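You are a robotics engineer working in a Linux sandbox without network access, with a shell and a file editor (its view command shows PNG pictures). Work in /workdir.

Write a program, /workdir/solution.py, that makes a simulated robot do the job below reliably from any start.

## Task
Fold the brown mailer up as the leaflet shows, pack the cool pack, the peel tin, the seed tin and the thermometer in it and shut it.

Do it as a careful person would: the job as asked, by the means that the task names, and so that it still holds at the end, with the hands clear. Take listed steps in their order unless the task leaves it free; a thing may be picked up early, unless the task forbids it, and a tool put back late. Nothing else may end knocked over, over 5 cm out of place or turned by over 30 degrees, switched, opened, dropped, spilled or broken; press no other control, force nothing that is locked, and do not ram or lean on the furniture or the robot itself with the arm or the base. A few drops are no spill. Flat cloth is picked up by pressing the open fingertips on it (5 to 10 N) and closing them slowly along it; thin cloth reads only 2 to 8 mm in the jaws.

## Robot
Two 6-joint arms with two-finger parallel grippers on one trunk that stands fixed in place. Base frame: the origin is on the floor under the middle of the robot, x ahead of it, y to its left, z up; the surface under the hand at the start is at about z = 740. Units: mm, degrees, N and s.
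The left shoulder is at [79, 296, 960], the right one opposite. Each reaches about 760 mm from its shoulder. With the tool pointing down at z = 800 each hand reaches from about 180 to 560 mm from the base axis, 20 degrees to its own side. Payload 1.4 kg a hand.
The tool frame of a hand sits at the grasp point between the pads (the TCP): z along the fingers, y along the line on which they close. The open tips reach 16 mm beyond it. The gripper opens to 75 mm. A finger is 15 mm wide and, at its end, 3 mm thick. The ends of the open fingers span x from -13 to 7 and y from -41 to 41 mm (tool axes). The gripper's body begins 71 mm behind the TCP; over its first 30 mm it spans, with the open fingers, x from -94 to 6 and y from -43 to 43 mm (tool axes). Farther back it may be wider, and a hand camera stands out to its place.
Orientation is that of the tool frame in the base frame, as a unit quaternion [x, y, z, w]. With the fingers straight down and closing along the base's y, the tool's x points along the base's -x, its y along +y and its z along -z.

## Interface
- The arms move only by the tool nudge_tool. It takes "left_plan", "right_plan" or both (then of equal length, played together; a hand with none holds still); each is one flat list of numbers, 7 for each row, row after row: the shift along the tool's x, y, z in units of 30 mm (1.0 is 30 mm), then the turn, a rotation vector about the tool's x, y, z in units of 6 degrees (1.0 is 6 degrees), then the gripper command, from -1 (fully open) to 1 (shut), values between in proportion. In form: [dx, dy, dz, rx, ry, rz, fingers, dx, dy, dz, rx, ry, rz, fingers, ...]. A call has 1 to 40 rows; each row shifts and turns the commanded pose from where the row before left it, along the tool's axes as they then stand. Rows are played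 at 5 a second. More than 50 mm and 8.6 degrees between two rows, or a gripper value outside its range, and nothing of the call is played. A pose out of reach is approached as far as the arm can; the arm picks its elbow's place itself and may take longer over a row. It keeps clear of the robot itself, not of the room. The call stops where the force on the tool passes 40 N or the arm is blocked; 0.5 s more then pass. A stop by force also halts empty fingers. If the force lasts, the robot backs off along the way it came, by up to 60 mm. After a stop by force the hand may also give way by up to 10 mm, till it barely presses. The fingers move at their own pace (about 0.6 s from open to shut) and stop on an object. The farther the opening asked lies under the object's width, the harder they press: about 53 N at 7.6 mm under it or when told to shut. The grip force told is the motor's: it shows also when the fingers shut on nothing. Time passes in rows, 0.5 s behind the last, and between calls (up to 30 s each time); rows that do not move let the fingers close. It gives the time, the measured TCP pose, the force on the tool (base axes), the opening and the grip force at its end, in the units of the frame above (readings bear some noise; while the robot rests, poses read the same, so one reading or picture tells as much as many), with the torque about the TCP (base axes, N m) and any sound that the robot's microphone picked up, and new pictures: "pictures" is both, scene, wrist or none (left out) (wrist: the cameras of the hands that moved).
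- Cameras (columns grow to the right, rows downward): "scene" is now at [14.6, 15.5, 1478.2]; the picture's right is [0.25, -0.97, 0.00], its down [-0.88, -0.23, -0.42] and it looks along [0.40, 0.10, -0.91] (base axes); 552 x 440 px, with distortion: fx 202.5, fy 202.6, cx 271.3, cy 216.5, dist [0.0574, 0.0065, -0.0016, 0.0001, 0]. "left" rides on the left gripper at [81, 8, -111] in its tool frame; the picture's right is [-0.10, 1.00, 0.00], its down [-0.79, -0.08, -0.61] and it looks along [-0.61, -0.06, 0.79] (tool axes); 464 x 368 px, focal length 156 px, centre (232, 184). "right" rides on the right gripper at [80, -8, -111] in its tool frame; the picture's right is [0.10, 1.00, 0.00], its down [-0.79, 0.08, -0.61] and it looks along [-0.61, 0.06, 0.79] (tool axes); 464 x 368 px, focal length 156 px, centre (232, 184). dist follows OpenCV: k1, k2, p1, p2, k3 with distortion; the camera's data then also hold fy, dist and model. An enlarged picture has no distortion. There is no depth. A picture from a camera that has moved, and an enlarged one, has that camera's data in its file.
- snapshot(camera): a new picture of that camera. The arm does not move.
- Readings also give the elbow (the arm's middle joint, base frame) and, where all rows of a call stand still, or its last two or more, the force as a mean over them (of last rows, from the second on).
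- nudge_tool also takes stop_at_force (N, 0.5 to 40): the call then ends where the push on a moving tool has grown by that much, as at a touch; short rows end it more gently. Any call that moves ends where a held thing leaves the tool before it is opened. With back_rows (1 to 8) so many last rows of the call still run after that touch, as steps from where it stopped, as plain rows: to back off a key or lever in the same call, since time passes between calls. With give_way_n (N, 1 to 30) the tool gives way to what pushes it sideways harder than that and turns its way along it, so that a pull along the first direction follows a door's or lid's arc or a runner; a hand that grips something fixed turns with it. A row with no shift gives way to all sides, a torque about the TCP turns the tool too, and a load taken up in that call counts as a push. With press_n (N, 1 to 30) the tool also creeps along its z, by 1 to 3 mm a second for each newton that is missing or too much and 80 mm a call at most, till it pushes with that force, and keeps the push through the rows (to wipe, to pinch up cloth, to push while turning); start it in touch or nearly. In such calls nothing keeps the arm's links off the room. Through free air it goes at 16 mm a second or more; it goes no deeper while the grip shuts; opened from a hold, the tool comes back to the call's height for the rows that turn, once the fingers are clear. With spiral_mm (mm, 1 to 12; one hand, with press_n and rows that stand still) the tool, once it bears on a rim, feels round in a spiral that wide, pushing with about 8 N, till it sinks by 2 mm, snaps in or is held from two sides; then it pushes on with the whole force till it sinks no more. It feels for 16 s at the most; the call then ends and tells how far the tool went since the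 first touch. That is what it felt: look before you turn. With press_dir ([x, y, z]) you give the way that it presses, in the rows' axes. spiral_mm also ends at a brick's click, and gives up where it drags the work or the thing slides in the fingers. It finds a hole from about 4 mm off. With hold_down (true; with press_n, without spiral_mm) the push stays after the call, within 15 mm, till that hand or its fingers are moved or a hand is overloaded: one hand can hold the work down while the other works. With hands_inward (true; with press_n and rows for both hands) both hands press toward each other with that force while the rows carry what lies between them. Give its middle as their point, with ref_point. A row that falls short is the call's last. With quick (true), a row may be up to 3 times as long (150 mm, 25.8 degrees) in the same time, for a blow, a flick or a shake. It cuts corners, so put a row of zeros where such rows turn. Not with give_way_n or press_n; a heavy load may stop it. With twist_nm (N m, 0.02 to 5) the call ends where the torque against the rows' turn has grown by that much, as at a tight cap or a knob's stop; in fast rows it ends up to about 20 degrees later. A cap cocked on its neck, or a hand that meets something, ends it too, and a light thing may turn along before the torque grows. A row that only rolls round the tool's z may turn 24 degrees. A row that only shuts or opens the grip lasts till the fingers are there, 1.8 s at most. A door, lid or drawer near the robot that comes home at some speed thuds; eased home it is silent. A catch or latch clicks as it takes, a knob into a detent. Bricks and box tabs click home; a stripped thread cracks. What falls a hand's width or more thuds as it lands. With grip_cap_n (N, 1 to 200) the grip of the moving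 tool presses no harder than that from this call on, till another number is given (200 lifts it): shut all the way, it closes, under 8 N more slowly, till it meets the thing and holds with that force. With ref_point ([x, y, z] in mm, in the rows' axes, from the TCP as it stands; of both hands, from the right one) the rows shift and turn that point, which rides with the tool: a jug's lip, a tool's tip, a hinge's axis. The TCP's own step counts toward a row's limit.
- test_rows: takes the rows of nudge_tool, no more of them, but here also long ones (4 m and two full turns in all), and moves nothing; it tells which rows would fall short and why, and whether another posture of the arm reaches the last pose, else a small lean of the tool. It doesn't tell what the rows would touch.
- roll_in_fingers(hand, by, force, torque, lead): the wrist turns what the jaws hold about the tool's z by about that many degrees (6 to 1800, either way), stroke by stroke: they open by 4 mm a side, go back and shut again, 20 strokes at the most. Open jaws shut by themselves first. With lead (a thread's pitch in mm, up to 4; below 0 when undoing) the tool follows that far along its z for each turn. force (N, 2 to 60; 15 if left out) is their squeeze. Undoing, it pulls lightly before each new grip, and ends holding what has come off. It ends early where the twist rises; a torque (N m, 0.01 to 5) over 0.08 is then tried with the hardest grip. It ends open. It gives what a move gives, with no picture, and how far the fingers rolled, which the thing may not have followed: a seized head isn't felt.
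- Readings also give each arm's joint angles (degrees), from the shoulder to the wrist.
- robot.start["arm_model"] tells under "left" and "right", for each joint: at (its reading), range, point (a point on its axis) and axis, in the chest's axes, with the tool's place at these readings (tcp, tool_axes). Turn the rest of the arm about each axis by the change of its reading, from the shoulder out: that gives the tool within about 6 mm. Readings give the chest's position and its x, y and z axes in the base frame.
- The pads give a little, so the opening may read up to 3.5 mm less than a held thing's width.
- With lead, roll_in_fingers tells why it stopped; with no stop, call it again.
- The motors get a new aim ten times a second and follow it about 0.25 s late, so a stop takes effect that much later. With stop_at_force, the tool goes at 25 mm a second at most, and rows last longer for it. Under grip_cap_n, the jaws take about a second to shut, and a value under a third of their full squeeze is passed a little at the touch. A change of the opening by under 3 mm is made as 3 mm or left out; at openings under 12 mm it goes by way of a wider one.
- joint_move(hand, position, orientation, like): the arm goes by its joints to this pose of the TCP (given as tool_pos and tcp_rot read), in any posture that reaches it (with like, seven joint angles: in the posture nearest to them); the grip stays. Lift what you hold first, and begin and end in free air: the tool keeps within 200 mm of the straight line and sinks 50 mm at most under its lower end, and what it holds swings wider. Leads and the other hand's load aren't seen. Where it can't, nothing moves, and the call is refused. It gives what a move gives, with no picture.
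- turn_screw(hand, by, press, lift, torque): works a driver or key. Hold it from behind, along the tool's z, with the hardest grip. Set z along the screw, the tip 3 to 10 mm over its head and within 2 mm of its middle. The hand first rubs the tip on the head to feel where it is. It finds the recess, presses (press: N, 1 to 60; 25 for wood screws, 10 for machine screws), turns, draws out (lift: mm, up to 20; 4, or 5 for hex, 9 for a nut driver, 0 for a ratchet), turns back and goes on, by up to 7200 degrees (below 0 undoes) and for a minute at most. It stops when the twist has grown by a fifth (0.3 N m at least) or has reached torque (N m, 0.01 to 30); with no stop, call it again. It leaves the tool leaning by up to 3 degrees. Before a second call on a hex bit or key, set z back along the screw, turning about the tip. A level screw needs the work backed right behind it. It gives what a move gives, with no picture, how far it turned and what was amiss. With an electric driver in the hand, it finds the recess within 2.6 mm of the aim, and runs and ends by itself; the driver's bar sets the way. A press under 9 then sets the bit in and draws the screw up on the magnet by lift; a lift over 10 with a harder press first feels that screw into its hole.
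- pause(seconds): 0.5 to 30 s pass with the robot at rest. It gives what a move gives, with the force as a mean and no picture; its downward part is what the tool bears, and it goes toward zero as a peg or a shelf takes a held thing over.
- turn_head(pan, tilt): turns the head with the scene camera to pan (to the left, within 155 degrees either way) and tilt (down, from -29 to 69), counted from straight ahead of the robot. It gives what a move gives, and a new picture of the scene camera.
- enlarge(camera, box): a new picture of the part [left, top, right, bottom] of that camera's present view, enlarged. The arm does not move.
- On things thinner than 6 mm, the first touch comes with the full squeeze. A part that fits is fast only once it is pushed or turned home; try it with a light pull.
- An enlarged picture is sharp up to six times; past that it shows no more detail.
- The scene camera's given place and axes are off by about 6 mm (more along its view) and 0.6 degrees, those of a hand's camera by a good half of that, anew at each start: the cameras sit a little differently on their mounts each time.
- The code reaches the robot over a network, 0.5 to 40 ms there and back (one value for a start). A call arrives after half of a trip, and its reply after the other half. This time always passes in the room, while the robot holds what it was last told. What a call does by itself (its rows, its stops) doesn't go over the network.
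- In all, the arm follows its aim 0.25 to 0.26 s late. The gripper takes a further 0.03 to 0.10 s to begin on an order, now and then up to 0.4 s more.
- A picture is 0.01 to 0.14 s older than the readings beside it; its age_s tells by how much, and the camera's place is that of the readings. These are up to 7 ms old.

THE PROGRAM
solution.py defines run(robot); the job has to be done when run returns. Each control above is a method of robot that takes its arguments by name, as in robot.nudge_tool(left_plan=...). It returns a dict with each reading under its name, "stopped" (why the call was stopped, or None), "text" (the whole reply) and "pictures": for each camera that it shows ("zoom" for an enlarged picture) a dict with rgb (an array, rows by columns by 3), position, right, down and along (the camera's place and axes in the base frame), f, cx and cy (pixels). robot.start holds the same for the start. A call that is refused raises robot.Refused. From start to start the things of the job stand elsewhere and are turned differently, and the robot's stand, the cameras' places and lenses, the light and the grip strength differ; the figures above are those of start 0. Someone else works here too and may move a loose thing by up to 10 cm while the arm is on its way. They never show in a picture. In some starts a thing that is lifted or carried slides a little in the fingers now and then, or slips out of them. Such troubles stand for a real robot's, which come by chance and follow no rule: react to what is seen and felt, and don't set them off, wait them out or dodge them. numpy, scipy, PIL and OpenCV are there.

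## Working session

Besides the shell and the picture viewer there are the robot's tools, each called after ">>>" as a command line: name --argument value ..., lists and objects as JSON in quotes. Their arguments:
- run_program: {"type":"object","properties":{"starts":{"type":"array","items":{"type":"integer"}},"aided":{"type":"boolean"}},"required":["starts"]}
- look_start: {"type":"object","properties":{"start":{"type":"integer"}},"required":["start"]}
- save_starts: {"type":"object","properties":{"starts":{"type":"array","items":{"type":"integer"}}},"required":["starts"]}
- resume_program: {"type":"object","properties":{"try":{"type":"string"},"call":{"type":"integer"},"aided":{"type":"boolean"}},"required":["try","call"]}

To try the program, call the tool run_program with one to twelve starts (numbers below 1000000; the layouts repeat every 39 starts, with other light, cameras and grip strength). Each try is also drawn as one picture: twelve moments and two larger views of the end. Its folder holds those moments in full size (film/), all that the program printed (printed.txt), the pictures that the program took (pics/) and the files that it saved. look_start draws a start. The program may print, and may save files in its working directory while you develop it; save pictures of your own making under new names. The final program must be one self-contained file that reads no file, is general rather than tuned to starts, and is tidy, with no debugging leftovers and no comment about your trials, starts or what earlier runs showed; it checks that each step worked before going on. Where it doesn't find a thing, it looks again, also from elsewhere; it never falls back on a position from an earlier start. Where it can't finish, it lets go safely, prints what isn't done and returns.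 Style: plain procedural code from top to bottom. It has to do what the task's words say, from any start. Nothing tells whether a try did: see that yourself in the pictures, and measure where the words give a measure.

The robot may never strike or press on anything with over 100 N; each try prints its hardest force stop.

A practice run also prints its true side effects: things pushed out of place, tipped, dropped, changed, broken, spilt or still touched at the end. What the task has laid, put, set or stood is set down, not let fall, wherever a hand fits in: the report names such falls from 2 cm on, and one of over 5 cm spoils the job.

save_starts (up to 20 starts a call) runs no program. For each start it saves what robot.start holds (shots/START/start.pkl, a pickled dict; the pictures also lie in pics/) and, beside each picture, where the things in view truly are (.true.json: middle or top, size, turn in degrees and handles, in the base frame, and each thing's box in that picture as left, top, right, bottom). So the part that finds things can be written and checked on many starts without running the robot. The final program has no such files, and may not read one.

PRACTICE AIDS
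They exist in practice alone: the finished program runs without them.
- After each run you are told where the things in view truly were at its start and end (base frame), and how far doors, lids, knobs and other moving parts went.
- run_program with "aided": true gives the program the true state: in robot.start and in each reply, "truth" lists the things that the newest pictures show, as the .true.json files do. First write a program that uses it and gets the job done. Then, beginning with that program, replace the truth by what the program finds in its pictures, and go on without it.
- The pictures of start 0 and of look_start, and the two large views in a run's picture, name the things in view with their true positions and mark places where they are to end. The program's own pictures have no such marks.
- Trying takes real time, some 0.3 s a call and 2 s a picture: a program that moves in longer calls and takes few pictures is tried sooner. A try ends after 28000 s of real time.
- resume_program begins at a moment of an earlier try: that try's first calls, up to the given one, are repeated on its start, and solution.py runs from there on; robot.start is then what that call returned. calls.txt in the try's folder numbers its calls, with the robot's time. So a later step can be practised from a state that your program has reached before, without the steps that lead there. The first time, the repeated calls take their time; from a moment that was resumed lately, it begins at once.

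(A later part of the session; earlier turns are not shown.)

```bash
cd /workdir; ls; wc -l *.py
```

```text
__pycache__
act.py
cal0.py
dev0.py
dev1.py
dry.py
e1.py
e10.py
e2.py
e3.py
e4.py
e5.py
e6.py
e7.py
e8.py
e9.py
geo.py
job.py
kin.py
lib.py
mk.sh
mont.py
motion.py
old
ov.py
pics
runs
shots
solution.py
start0
t1.py
t2.py
t3.py
t4.py
t5.py
t6.py
t7.py
t8.py
tmp
vis0.py
    83 act.py
    65 cal0.py
    57 dev0.py
    82 dev1.py
    45 dry.py
    21 e1.py
    17 e10.py
    19 e2.py
    16 e3.py
    22 e4.py
    20 e5.py
     6 e6.py
     9 e7.py
    20 e8.py
     9 e9.py
    86 geo.py
   215 job.py
    48 kin.py
    12 lib.py
    17 mont.py
   134 motion.py
    13 ov.py
   674 solution.py
    12 t1.py
    17 t2.py
    31 t3.py
     6 t4.py
    12 t5.py
     4 t6.py
     7 t7.py
    14 t8.py
    60 vis0.py
  1853 total
```

```bash
cd /workdir; cat kin.py motion.py
```

```text
import numpy as np
from scipy.spatial.transform import Rotation as Rot

SIDE = {'left': 1.0, 'right': -1.0}
LIMITS = np.array([[-148, 173], [-88, 118], [2, 175], [-88, 88], [2, 178], [-118, 118]], float)

def rot(axis, deg):
    axis = np.asarray(axis, float)
    return Rot.from_rotvec(axis / np.linalg.norm(axis) * np.radians(deg)).as_matrix()

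def pose(R, p):
    T = np.eye(4); T[:3, :3] = R; T[:3, 3] = p
    return T

def chain(hand):
    s = SIDE[hand]
    P = np.array([[60, 300 * s, 919], [80, 300 * s, 960], [80, 300 * s, 1224], [20, 300 * s, 1469], [-19.5, 300 * s, 1543], [20, 300 * s, 1543]], float)
    A = np.array([[0, 0, -s], [0, 1, 0], [0, 1, 0], [0, 1, 0], [-s, 0, 0], [0, 1, 0]], float)
    return P, A, pose([[1, 0, 0], [0, 0, -s], [0, s, 0]], [64, 133.7 * s, 1543])

def fk(hand, q, full=False):
    P, A, T0 = chain(hand)
    T = np.eye(4); pts = []; axs = []
    for j in range(6):
        pts.append(T[:3, :3] @ P[j] + T[:3, 3]); axs.append(T[:3, :3] @ A[j])
        R = rot(A[j], q[j]); T = T @ pose(R, P[j] - R @ P[j])
    return (T @ T0, np.array(pts), np.array(axs)) if full else T @ T0

def ik(hand, T):
    """Joint angles (elbow up) and their least distance from a limit; that is negative out of reach."""
    s = SIDE[hand]
    x, z = T[:3, 0], T[:3, 2]
    W = T[:3, 3] - 166.3 * z - 44 * x - [60, 300 * s, 960]
    az = np.arctan2(W[1], W[0])
    e = np.array([np.cos(az), np.sin(az), 0]); n = np.array([-e[1], e[0], 0])
    pitch = np.arctan2(z @ e, z[2]) % (2 * np.pi)
    q5 = np.degrees(np.arccos(np.clip(-s * (z @ n), -1, 1)))
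    r = W @ e - 20 - 74 * np.sin(pitch); h = W[2] - 74 * np.cos(pitch)
    d = np.hypot(r, h); a, b = 264.0, np.hypot(245, 60)
    c = (d * d - a * a - b * b) / (2 * a * b)
    bend = np.arccos(np.clip(c, -1, 1))
    q2 = np.arctan2(r, h) - np.arctan2(b * np.sin(bend), a + b * np.cos(bend))
    q3 = bend + np.arctan2(60, 245)
    a5 = e * np.cos(pitch) - np.array([0, 0, np.sin(pitch)])
    q6 = np.degrees(np.arctan2(-s * (np.cross(a5, x) @ z), a5 @ x))
    q = np.array([-s * np.degrees(az), np.degrees(q2), np.degrees(q3), np.degrees(pitch - q2 - q3), q5, q6])
    margin = min((q - LIMITS[:, 0]).min(), (LIMITS[:, 1] - q).min(), (a + b - d) / 2)
    return q, margin
G = {}
UP = np.array([0, 0, 1.0])
DOWN = np.diag([-1.0, 1.0, -1.0])
TIP = np.array([0, 0, 16.0])
STIFF = np.array([200, 330, 250, 27, 30, 10.]) * np.pi / 180
PLAY = np.array([.12, .3, .12, .55, .6, .55])
CORNERS = np.array([(x, y, z) for x, z in ((6, 16), (-92, -56), (-94, -101), (97, -96), (97, -130), (-80, -200), (-8, -200)) for y in (-30, 30)], float)

def sn(a): return np.sin(np.radians(a))
def cs(a): return np.cos(np.radians(a))
def xf(T, P): return np.asarray(P, float) @ T[:3, :3].T + T[:3, 3]
def shift(p): return pose(np.eye(3), p)
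def inv(T): return np.linalg.inv(T)
def norm(v): return np.linalg.norm(v)
def axes(z, x=None, y=None):
    z = np.array(z, float) / norm(z)
    x = np.cross(y, z) if x is None else np.array(x, float)
    x -= z * (x @ z); x /= norm(x)
    return np.array([x, np.cross(z, x), z]).T
def aim(lean, toward, roll=0):
    """Fingers leant from straight down toward azimuth `toward`; at roll 0 the camera trails, underneath."""
    return rot(UP, toward) @ rot([0, -1, 0], lean) @ rot(UP, roll) @ DOWN
def between(A, B, t):
    rv = Rot.from_matrix(A[:3, :3].T @ B[:3, :3]).as_rotvec()
    return pose(A[:3, :3] @ Rot.from_rotvec(rv * t).as_matrix(), A[:3, 3] + t * (B[:3, 3] - A[:3, 3]))
def gap(A, B):
    return norm(A[:3, 3] - B[:3, 3]), np.degrees(Rot.from_matrix(A[:3, :3].T @ B[:3, :3]).magnitude())
def lowest(R, w=0):
    C = np.array([(x, y, 16) for x in (-6, 6.5) for y in (-w / 2 - 3, w / 2 + 3)]); z = C @ R[2]
    return C[z < z.min() + 1.0].mean(0)
def room(hand, T):
    """How far the pose is from the arm's limits and from the robot's stand, in degrees or the like."""
    P = xf(T, CORNERS)
    return min(ik(hand, T)[1], np.maximum(P[:, 0] - 162, P[:, 2] - 885).min() / 2)

def call(name, **k):
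    r = getattr(G['robot'], name)(**k)
    if 'left_tool_pos' in r: G['r'] = r
    log(name, r, args=k)
    return r
def read(hand): return pose(Rot.from_quat(G['r'][hand + '_tcp_rot']).as_matrix(), G['r'][hand + '_tool_pos'])
def where(hand): return to_true(hand, read(hand))
def force(hand): return np.array(G['r'][hand + '_contact_force'], float)
def width(hand): return G['r'][hand + '_grip_width']
def take_stock(hand):
    """The hand's aim is where it is now."""
    G[hand].update(cmd=read(hand), T=where(hand), F=np.zeros(3), q=ik(hand, read(hand))[0])
def begin(robot):
    G.update(robot=robot, r=robot.start)
    for h in SIDE:
        G[h] = dict(at=TIP, w=75, lag=np.zeros(6), adrift=True); take_stock(h)

def world(R, p, point=TIP, F=(0, 0, 0), w=0):
    """A goal: tool axes R, tool point `point` at p, pushing with F, jaws w apart."""
    return dict(T=pose(R, np.array(p, float) - R @ point), F=np.array(F, float), at=np.array(point, float), w=w)
def moved(g, T): return dict(g, T=T @ g['T'], F=T[:3, :3] @ g['F'])
def goal(*a, **k): return moved(world(*a, **k), G['B'])
def stay(hand, **k): return dict({n: G[hand][n] for n in ('T', 'F', 'at', 'w')}, **k)
def back_off(g, mm, up=0): return dict(moved(g, shift(up * UP - mm * g['T'][:3, 2])), F=np.zeros(3))
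def blend(hand, a, b, t, free):
    g = {k: a[k] + t * (b[k] - a[k]) for k in ('F', 'at', 'w')}
    if free and t < 1:
        qa, qb = ik(hand, a['T'])[0], ik(hand, b['T'])[0]
        return dict(g, T=fk(hand, qa + t * (qb - qa)), w=b['w'])
    return dict(g, T=between(a['T'] @ shift(a['at']), b['T'] @ shift(b['at']), t) @ shift(-g['at']))
def command(hand, g):
    """The pose to ask for, allowing for the joints' errors, softness and friction."""
    H = G[hand]; q = ik(hand, g['T'])[0]; _, P, A = fk(hand, q, True)
    tau = (np.cross((xf(g['T'], g['at']) - P) / 1e3, g['F']) * A).sum(1)
    q = q - joint_error(hand, q)
    H['lag'] = np.clip(H['lag'] + (q - H['q']) / .4, -1, 1); H['q'] = q
    return fk(hand, q + tau / STIFF + PLAY * H['lag'])
def drive(mm=30, deg=7, settle=0, free=False, pictures=None, **k):
    """Takes the hands named through their goals together; tells whether they got through without a stop."""
    ways = {h: k.pop(h) for h in SIDE if h in k}
    ways = {h: w if isinstance(w, list) else [w] for h, w in ways.items()}
    rows = {h: [] for h in ways}; G['free'] = free
    for i in range(max(map(len, ways.values()))):
        to = {h: w[min(i, len(w) - 1)] for h, w in ways.items()}; n = 1
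        for h, g in to.items():
            d, a = gap(G[h]['T'], g['T'])
            n = max(n, int(np.ceil(max(d / mm, a / deg, norm(g['F'] - G[h]['F']) / 8))))
            if room(h, g['T']) < 0: print('UNREACHABLE', len(LOG), h, g['T'][:3, 3], ik(h, g['T']), room(h, g['T']))
        for j in range(n):
            gs = {h: blend(h, G[h], g, (j + 1) / n, free) for h, g in to.items()}
            ends = {h: command(h, g) for h, g in gs.items()}
            parts = int(max(max(np.divide(gap(G[h]['cmd'], T), (48, 8.4))) for h, T in ends.items())) + 1
            for h, T in ends.items():
                D = between(np.eye(4), inv(G[h]['cmd']) @ T, 1); A = np.eye(4); G[h]['cmd'] = T
                for m in range(parts):
                    B = between(np.eye(4), D, (m + 1) / parts); E = inv(A) @ B; A = B
                    rows[h].append([*E[:3, 3] / 30, *np.degrees(Rot.from_matrix(E[:3, :3]).as_rotvec()) / 6, np.clip(1 - gs[h]['w'] / 37.5, -1, 1)])
        for h, g in to.items(): G[h].update(g)
    for r in rows.values(): r += [[0] * 6 + r[-1][6:]] * settle
    n = max(map(len, rows.values()))
    for i in range(0, n, 40):
        plans = {h + '_plan': [float(x) for row in r[i:i + 40] for x in row] for h, r in rows.items()}
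        if pictures and i + 40 >= n: plans['pictures'] = pictures
        r = call('nudge_tool', **plans, **k)
        for h in SIDE:
            if r['stopped'] or h + ' hand out of reach' in r['text']:
                take_stock(h); G[h]['adrift'] = True
        if r['stopped']: return False
    return True
def travel(**k): return drive(42, 7.5, free=True, **k)
def miss(hand): return xf(G[hand]['T'], G[hand]['at']) - xf(where(hand), G[hand]['at'])
def give(hand):
    """mm per N at the hand's working point."""
    g = G[hand]; _, P, A = fk(hand, ik(hand, g['T'])[0], True)
    J = np.cross(A, xf(g['T'], g['at']) - P)
    return J.T @ (J / (STIFF * 180 / np.pi)[:, None]) / 1e3
def insist(hand, tol=2.0, times=3, most=15):
    """Pushes harder, up to `most`, until the working point is where it is meant to be."""
    for i in range(times):
        if norm(miss(hand)) < tol: break
        F = G[hand]['F'] + np.linalg.solve(give(hand), miss(hand)) * .9
        drive(**{hand: stay(hand, F=F * min(1, most / norm(F)))})
def bear(hand, want, tol=3.5, times=2):
    """Corrects the height of the aim until the hand presses down with `want`; returns by how much."""
    total = 0
    for i in range(times):
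        e = force(hand)[2] - want
        if abs(e) < tol: break
        dz = np.clip(e / 2.2, -5, 5); total += dz
        drive(**{hand: moved(stay(hand), shift(dz * UP))})
    return total
def home(hand, w=75): return world(aim(20, -35 * SIDE[hand]), [295, 310 * SIDE[hand], 890], w=w)
def go_home(*hands):
    hands = hands or tuple(SIDE)
    travel(**{h: home(h, G[h]['w']) for h in hands})
    for h in hands:
        if G[h]['adrift']:
            T = G[h]['cmd']; G[h]['adrift'] = False
            call('joint_move', hand=h, position=T[:3, 3].tolist(), orientation=Rot.from_matrix(T[:3, :3]).as_quat().tolist(), like=G['r'][h + '_joint angles'])
```

```bash
cd /workdir; cat job.py; cat e9.py
```

```text
MIDDLE = np.array([0, 60, THICK])
def pose2(B): return np.array([B[0, 3], B[1, 3], np.degrees(np.arctan2(B[1, 0], B[0, 0]))])
def placed(A, B, t): return between(A @ shift(MIDDLE), B @ shift(MIDDLE), t) @ shift(-MIDDLE)
def upright(hand, p, lean=0, roll=0): return aim(lean, np.degrees(np.arctan2(p[1] - 300 * SIDE[hand], p[0] - 60)), roll)
def slide(B, spots, press=7):
    A = G['B']; dz = {h: 0 for h in spots}
    def g(h, t, z=0, f=0, pull=0):
        p = xf(placed(A, B, t), [*spots[h], THICK]); d = xf(placed(A, B, t + .01), [*spots[h], THICK]) - p
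        return world(upright(h, p), p + UP * (z + dz[h]), TIP, f * (pull * d / norm(d) - UP))
    travel(**{h: g(h, 0, 35) for h in spots})
    drive(**{h: [g(h, 0, 7), g(h, 0), g(h, 0, 0, press)] for h in spots}, mm=10)
    for h in spots: dz[h] += bear(h, press + 3)
    drive(**{h: [g(h, t, 0, press, 1.0) for t in np.linspace(0, 1, 6)] for h in spots}, mm=20)
    drive(**{h: [g(h, 1, 3), g(h, 1, 35)] for h in spots}, mm=15)
    G['B'] = B

def flap_axes(out, a):
    d = np.array([*out, 0.0])
    return cs(a) * d + sn(a) * UP, cs(a) * UP - sn(a) * d
def toward_robot(): return G['B'][:3, :3].T @ [-1, 0, 0]
def pinch_up(hand, crease, out, length, tilt=40, dip=-3.7, cap=13, lean=0):
    """One fingertip in the crease, the other on the flap's edge; the hand tilts and takes the flap up."""
    c, d = np.array([*crease, THICK]), np.array([*out, 0.0]); wide = length + 13
    def way(t, f=0, z=0, w=0, share=0):
        e, n = flap_axes(out, t); R = axes(-n, x=toward_robot()) @ rot([0, -1, 0], lean)
        return goal(R, c + share * length * e + UP * z, (min(lean, 6), np.sign(R[:, 1] @ e) * (share - .5) * length, 16), -f * UP, w)
    level = lambda f, z, w=wide: way(dip, f, z - 1.4 - length / 2 * sn(dip), w, .5)
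    travel(**{hand: level(0, 40)})
    drive(**{hand: [level(0, 8), level(0, 0), level(14, 0)]}, mm=8)
    dz = bear(hand, 21)
    drive(**{hand: level(14, dz, 0)}, settle=5, grip_cap_n=cap); print('   shut', width(hand), force(hand)[2])
    for t in ([7, 13] if tilt < 15 else [7, tilt * .6, tilt]):
        ok = drive(**{hand: way(t, 16, dz)}, deg=6, grip_cap_n=cap if t < 8 else 22) and width(hand) > length - 14; print('   tilt', t, width(hand), force(hand)[2])
        if not ok: break
        if t < tilt: dz += bear(hand, 21)
    if ok: call('pause', seconds=3)
    peek('pinched')
    drive(**{hand: [way(t / 2, 10, dz), way(t / 2, 0, 5)]}, deg=6)
    drive(**{hand: way(t / 2, 0, 8, wide)}, settle=1, grip_cap_n=200)
    drive(**{hand: way(t / 2, 0, 50, wide)})
    return ok

def above(hand, g, height):
    """The goal lifted to that height over the table, leant forward as far as the arm needs."""
    p = xf(g['T'], TIP); p[2] = TABLE + height
    side = np.cross(p - [60, 300 * SIDE[hand], 0], UP) * [1, 1, 0]
    return max((world(rot(side, a) @ g['T'][:3, :3], p, w=g['w']) for a in range(0, 41, 5)), key=lambda o: min(room(hand, o['T']), 8))
def hop(hand, g, height=250):
    travel(**{hand: [above(hand, stay(hand), height), above(hand, g, height)]})
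    drive(**{hand: g}, mm=35)
def hold(hand, R, spot, press=22, height=0):
    g = lambda z, f: goal(R, [*spot, THICK + z], lowest(R), -f * UP)
    if height: hop(hand, g(40, 0), height)
    else: travel(**{hand: back_off(g(40, 0), 60)})
    drive(**{hand: g(10, 0)}, mm=20)
    drive(**{hand: [g(0, 0), g(0, press - 6)]}, mm=5); bear(hand, press); sh('hold', hand)
def let_go(hand, mm=60, up=40):
    g = stay(hand)
    drive(**{hand: [back_off(g, 0, 4), back_off(g, mm, up)]}, mm=25)
def poke(crease, out, r, z, lean, F=(0, 0), w=0):
    """Fingers that point in over a crease; the upper one's tip is r outside the crease and z above the table."""
    d = np.array([*out, 0.0]); R = axes(-sn(lean) * d - cs(lean) * UP, x=toward_robot())
    return goal(R, [*crease, 0] + r * d + z * UP, (0, -(w / 2 + 3) * np.sign(R[:, 1] @ d), 16), F[0] * d + F[1] * UP, w)
def on_flap(crease, out, a, r, lean, f=0):
    return poke(crease, out, r * cs(a) + 1.4 * sn(a), 1.4 + r * sn(a) - 1.4 * cs(a), lean, (-f * sn(a), f * cs(a)))
def overfold(hand, crease, out, angles, leans, holder=None):
    """Pushes a long wall over past upright, holds it there till the crease has set, and lets it come back."""
    way = lambda a, f, r=0: on_flap(crease, out, a, r or 50 - a / 25, np.interp(a, angles, leans), f)
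    drive(**{hand: [way(a, 1 + a / 25) for a in np.linspace(angles[0], 136, 9)] + [way(146, 26 if holder else 20)]}, mm=10); sh('peak', hand)
    if holder:
        let_go(holder, 70, 20)
        drive(**{hand: way(150, 30)})
    call('pause', seconds=8); peek('peak')
    drive(**{hand: [way(a, f, r) for a, f, r in ((135, 5, 43), (120, 3, 41), (100, 1, 39), (80, 0, 38), (70, 0, 38))]}, mm=15)
    drive(**{hand: back_off(stay(hand), 40, 20)})
def fold_back(holder, hand):
    c, out = (-22 * toward_robot()[0].round(), 56.5), (0, 1)
    hold(holder, axes([0, sn(20), -cs(20)], x=toward_robot()), (45 * toward_robot()[0].round() * -1, -15))
    travel(**{hand: poke(c, out, 250, 50, 57)})
    drive(**{hand: [poke(c, out, 234, 10, 57), poke(c, out, 202, 10, 57), poke(c, out, 198, 25, 68)]}, mm=10)
    drive(**{hand: [on_flap(c, out, a, r, 80) for a, r in ((16, 198), (33, 198), (52, 198), (35, 195), (33, 150), (32, 110))]}, mm=20)
    drive(**{hand: [on_flap(c, out, a, 105 + a / 6, 80, 2) for a in (45, 60, 70, 80)]}, mm=20); peek('up')
    drive(**{hand: [on_flap(c, out, a, 112, 80) for a in (60, 40)] + [poke(c, out, 90, 24, 68)]}, mm=25)
    drive(**{hand: [poke(c, out, 43, 22, 68)]}, mm=12)
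    overfold(hand, c, out, [35, 50, 80, 146], [68, 76, 76, 45], holder); G['ang'].update(back=84, lid=-25)
def fold_front(holder, hand):
    c, out = (0, -56.5), (0, -1)
    travel(**{hand: poke(c, out, 85, 50, 50)})
    hold(holder, axes([0, sn(7), -cs(7)], x=toward_robot()) @ rot([0, -1, 0], 12), (0, 12), height=260)
    drive(**{hand: [poke(c, out, 70, 10, 50), poke(c, out, 46, 10, 50)]}, mm=10); sh('under', hand); peek('under')
    overfold(hand, c, out, [20, 50, 140], [50, 60, 60]); G['ang']['front'] = 85
    let_go(holder, 0, 85)
def carry_box(hand, B):
    """Takes the front wall between the fingers and draws the mailer over the table."""
    A = G['B']; R = axes(-UP, x=toward_robot() * [1, 0, 0]) @ rot([0, -1, 0], 18)
    g = lambda t, z, w: moved(world(R, [0, -57, z], w=w), placed(A, B, t))
    drive(**{hand: g(0, 85, 45)})
    drive(**{hand: g(0, 25, 45)}, mm=20)
    drive(**{hand: g(0, 25, 0)}, settle=3); print('   grip', width(hand))
    drive(**{hand: [g(t, 27, 0) for t in np.linspace(0, 1, 8)]}, mm=20, deg=5, settle=1)
    drive(**{hand: [g(1, 25, 0), g(1, 25, 45)]}, settle=2)
    drive(**{hand: g(1, 100, 45)}); G['B'] = B
def side_hand(s): return 'right' if s > 0 else 'left'
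def hold_base(s):
    """The other hand holds the floor of the mailer down for work on side s."""
    R = rot([0, 1, 0], -10 * s) @ axes([0, sn(22), -cs(22)], x=[0, -1, 0])
    g = lambda z, f: goal(R, [-30 * s, -12, THICK + z], lowest(R), -f * UP); hand = side_hand(-s)
    travel(**{hand: g(110, 0)})
    drive(**{hand: g(10, 0)}, mm=20)
    drive(**{hand: [g(0, 0), g(0, 14)]}, mm=5); bear(hand, 20); sh('hold', hand)
def fold_ear(s, e):
    hand = side_hand(s); wall = 'back' if e > 0 else 'front'; W = frames({wall: G['ang'][wall]})[wall]
    clear = 8 if e > 0 else 18
    def way(a, r=28, f=0, z=20, off=0):
        d, n = np.array([s * cs(a), 0, sn(a)]), np.array([s * sn(a), 0, -cs(a)])
        yaw = np.interp(a, [30, 145], [8, 40] if e > 0 else [0, 10])
        R = axes([-s * sn(57) * cs(yaw), sn(57) * sn(yaw), -cs(57)], x=[0, -1, 0])
        p = xf(W, [90 * s, (56.5 + z) * e, 1.4] + r * d + (7 + off) * n); p[2] = z
        return goal(R, p, TIP, [-f * s * sn(min(a, 90)), -f * e * cs(min(a, 90)), 0])
    a0 = -20 if e > 0 else -14
    travel(**{hand: way(a0, 80, 0, 45, clear)})
    drive(**{hand: [way(a0, 60, 0, 20, clear), way(a0, 40, 0, 20, clear)] + [way(a, 38 - a / 9, .5 + a / 70) for a in range(0, 101, 20)]}, mm=12); peek('100')
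    drive(**{hand: [way(a, r, f) for a, r, f in ((120, 30, 2.5), (135, 36, 3.5), (146, 42, 4.5))]}, mm=12); sh('ear', hand)
    call('pause', seconds=6); peek('peak')
    drive(**{hand: [way(125, 32), way(95), way(75, off=25, z=25), way(75, off=60, z=55)]}, mm=20)
    G['ang'][wall[0] + 'ear' + 'RL'[s < 0]] = 88; look('rel')
def leave_base(s):
    hand = side_hand(-s); g = stay(hand)
    drive(**{hand: [back_off(g, 0, 4), back_off(g, 0, 110)]}, mm=25); go_home(hand)
def fold_side(s):
    hand = side_hand(s); c, out = (93.2 * s, -14), (s, 0)
    def way(a, b, lean, f=0, w=0, d=44):
        r = 58.1 * cs(a) + 6.8 * cs(a + b / 2) + (d - 6.8) * cs(a + b) + 1.4 * sn(a + b)
        z = 1.4 + 58.1 * sn(a) + 6.8 * sn(a + b / 2) + (d - 6.8) * sn(a + b) - 1.4 * cs(a + b)
        return tip(r, z, lean, (-f * sn(a + b), f * cs(a + b)), w, np.interp(a + b, [120, 200], [3, 0]))
    def tip(r, z, lean, F=(0, 0), w=0, side=3):
        R = rot([0, s, 0], lean) @ axes([0, sn(20), -cs(20)], x=[0, -1, 0])
        return goal(R, [c[0] + s * r, c[1], z], (0, -(w / 2 + side) * s * np.sign(R[0, 1]), 16), [s * F[0], 0, F[1]], w)
    travel(**{hand: tip(150, 50, 55)})
    drive(**{hand: [tip(132, 11, 55), tip(104, 11, 55)]}, mm=10); sh('under', hand); peek('under')
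    drive(**{hand: [way(a, 20 + .35 * a, np.interp(a, [10, 40, 86], [58, 62, 26]), 1 + a / 50) for a in (10, 25, 40, 55, 70, 80, 86)]}, mm=12); sh('up', hand); peek('up')
    drive(**{hand: way(86, 56, 24, 3, 60)}, settle=2); sh('open', hand); peek('open')
    drive(**{hand: [way(86, 75, 24, 3, 54), way(87, 93, 22, 3, 45)]}, mm=8, deg=4); sh('90', hand); peek('90')
    drive(**{hand: [way(87, 115, 14, 3, 39, 42), tip(-28, 42, 6, w=31, side=0)]}, mm=8, deg=4); sh('135', hand); peek('135')
    drive(**{hand: tip(-16, 39, 0, w=19, side=0)}, mm=8); sh('160', hand); peek('160')
    drive(**{hand: dict(tip(-8.2, 39, 0, w=9.6, side=0), w=0)}, settle=4); sh('180', hand); peek('180')
    drive(**{hand: stay(hand)}, settle=4, grip_cap_n=8)
    drive(**{hand: dict(moved(stay(hand), shift(-7 * UP)), F=-14 * UP)}, mm=2, settle=2); peek('seat')
    drive(**{hand: dict(back_off(stay(hand), 0, 3), w=30)}, settle=2, grip_cap_n=200)
    drive(**{hand: back_off(stay(hand), 0, 80)}); look('end')
def straighten(s, e):
    """Pushes a long wall upright again by its end."""
    hand = side_hand(s); yaw = -8 if e > 0 else 20
    R = axes([-s * sn(60) * cs(yaw), sn(60) * sn(yaw), -cs(60)], x=[0, -1, 0])
    g = lambda u, off, z=34, f=0: goal(R, [u * s, (56.5 + 8 + off) * e, z], TIP, [0, -f * e, 0])
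    travel(**{hand: g(150, 20, 55)})
    drive(**{hand: [g(120, 20), g(83, 20), g(83, -3, f=2)]}, mm=12, settle=1); sh('push', hand); peek('push')
    drive(**{hand: [g(83, 12), g(150, 12, 55)]}, mm=20); look('straight')

def jaws(xy, toward, lean, w, z=0, tilt=0):
    R = rot([cs(toward), sn(toward), 0], tilt) @ aim(lean, toward)
    return world(R, [*xy, 11 + z], (-2, 0, 9), w=w)
def pick(hand, xy, toward, lean, size):
    g = lambda z, w: moved(jaws(xy, toward, lean, w, z), shift(TABLE * UP))
    travel(**{hand: g(90, 75)})
    drive(**{hand: [g(25, 75), g(0, 75)]}, mm=15)
    drive(**{hand: g(0, 0)}, settle=5, grip_cap_n=25); print('   holds', width(hand), size)
    drive(**{hand: g(100, 0)})
def pack(hand, spot, toward, lean, size, tilt):
    g = lambda z, w: moved(jaws(spot, toward, lean, w, THICK + z + size / 2 * abs(sn(tilt)), tilt), G['B'])
    travel(**{hand: [home(hand, 0), g(100, 0)]})
    drive(**{hand: [g(25, 0), g(0, 0)]}, mm=12, settle=1); sh('down', hand)
    drive(**{hand: g(0, size + 7)}, settle=2, grip_cap_n=200); sh('open', hand)
    drive(**{hand: [back_off(stay(hand), 30), g(100, size + 7)]}, mm=20)
def on_lid(s, lid, a, w, r=40, off=0, lean=70, yaw=5):
    """The side's hand at the lid, its front fingertip on the wing when that is folded by a."""
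    R = axes([-s * sn(lean) * cs(yaw), -cs(lean), -sn(lean) * sn(yaw)], x=[0, -1, 0]); o = 3.5 + off
    p = [s * (82.2 + r * cs(a) + o * sn(a)), 176, 1.4 + r * sn(a) - o * cs(a)]
    return moved(world(R, p, (0, (w / 2 + 1.5) * np.sign(R[2, 1]), 16), w=w), G['B'] @ frames(dict(back=G['ang']['back'], lid=lid))['lid'])
def fold_wings():
    lid = G['ang']['lid']
    g = lambda z, w: goal(aim(35, 0), [-55, -57.5, z], w=w)
    travel(left=g(100, 40), right=on_lid(1, lid, 0, 40, 80, 14, yaw=25))
    drive(left=g(42, 40), mm=20)
    drive(left=g(42, 0), settle=3); sh('front', 'left')
    drive(right=[on_lid(1, lid, 0, 40, -6, 14, yaw=25), on_lid(1, 0, 0, 40, -6, yaw=15), on_lid(1, 24, 0, 40, -6, yaw=10)], mm=20, settle=8); peek('lid')
    drive(right=on_lid(1, 0, 0, 50, -6, 6, yaw=10), mm=20); peek('lid')
    for s in (1, -1):
        hand = side_hand(s); lid = 17
        if s < 0:
            drive(left=g(42, 40), settle=2); drive(left=g(100, 40)); go_home('left')
            travel(left=on_lid(s, lid, 0, 50, 80, 12))
        drive(**{hand: [on_lid(s, lid, 0, 50, 40, 16 if s > 0 else 12)] + [on_lid(s, lid, a, 50) for a in (0, 20, 40, 60, 80, 100)]}, mm=12); sh('100', hand); peek('100')
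        drive(**{hand: [on_lid(s, lid, a, 40 * sn(a) + 3.5) for a in (120, 135, 150, 160)]}, mm=8, settle=2); sh('160', hand); look('160')
    call('pause', seconds=7); peek('held')
    drive(**{side_hand(s): [on_lid(s, lid, a, 40 * sn(a) + 6) for a in (140, 120, 100)] + [on_lid(s, lid - 5, 80, 55), on_lid(s, lid - 5, 80, 55, off=60)] for s in (1, -1)}, mm=15); look('wings')
def on_tuck(lid, tuck, r=35, off=0, grow=0, tilt=None, f=0):
    """The front fingertip on the tuck flap, the other on the lid."""
    F = frames(dict(back=88, lid=lid, tuck=tuck))
    I, O = xf(F['tuck'], [0, 224 + r, -off]), xf(F['lid'], [0, 224 - 42, 0]); d = I - O
    lean, most, wide = (np.interp(lid, [15, 40], v) for v in ([58, 40], [-20, 10], [10, 75]))
    g = min(np.degrees(np.arctan2(d[2], -d[1])), most) if tilt is None else tilt; w = min(norm(d) + grow, wide)
    R = rot([-1, 0, 0], g) @ aim(lean, 180); side = np.sign(-R[1, 1])
    if tilt is None: return goal(R, I, (5, side * (w / 2 + np.interp(lid + tuck, [30, 120], [3, 0])), 16), w=w)
    return goal(R, O, (5, -side * w / 2, 16), -f * UP, w)
def shut(hand='right'):
    lid = G['ang']['lid']
    travel(**{hand: back_off(on_tuck(lid, 18, off=30), 70, 20)})
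    drive(**{hand: on_tuck(lid, 18, off=30)}, mm=20); peek('behind')
    for way in (((20, 26), (35, 35)), ((40, 60),), ((44, 85),), ((48, 110),), ((60, 113), (70, 112))):
        drive(**{hand: [on_tuck(*a) for a in way]}, mm=12); sh(str(way[-1]), hand); peek()
    drive(**{hand: on_tuck(72, 100, grow=30, tilt=-5)}, mm=8, deg=4); sh('let', hand); peek()
    drive(**{hand: [on_tuck(82, 100, grow=30, tilt=-5, f=6), on_tuck(92, 100, grow=30, tilt=-5, f=12)]}, mm=6); sh('down', hand); peek()
    call('pause', seconds=3)
    drive(**{hand: back_off(stay(hand), 0, 70)}); look('shut')
def run(robot):
    resume(robot,'052',261);look()
    fold_side(-1);go_home('left');leave_base(-1);look();mark('sides')
    if G['ang']['outerL']<80: return
    pick('left',(483,480),34,25,50);pack('left',(44,4),90,25,50,-9);go_home('left')
    pick('left',(488,257),0,33,46);pack('left',(-46,28),90,33,46,9);go_home('left')
    pick('right',(605,-152),15,25,46);pack('right',(-46,-20),90,25,46,9);go_home('right')
    pick('right',(508,-346),70,15,60);pack('right',(-2,2),180,15,60,0);go_home('right');look();mark('packed')
    fold_wings();go_home();look();mark('wings')
```

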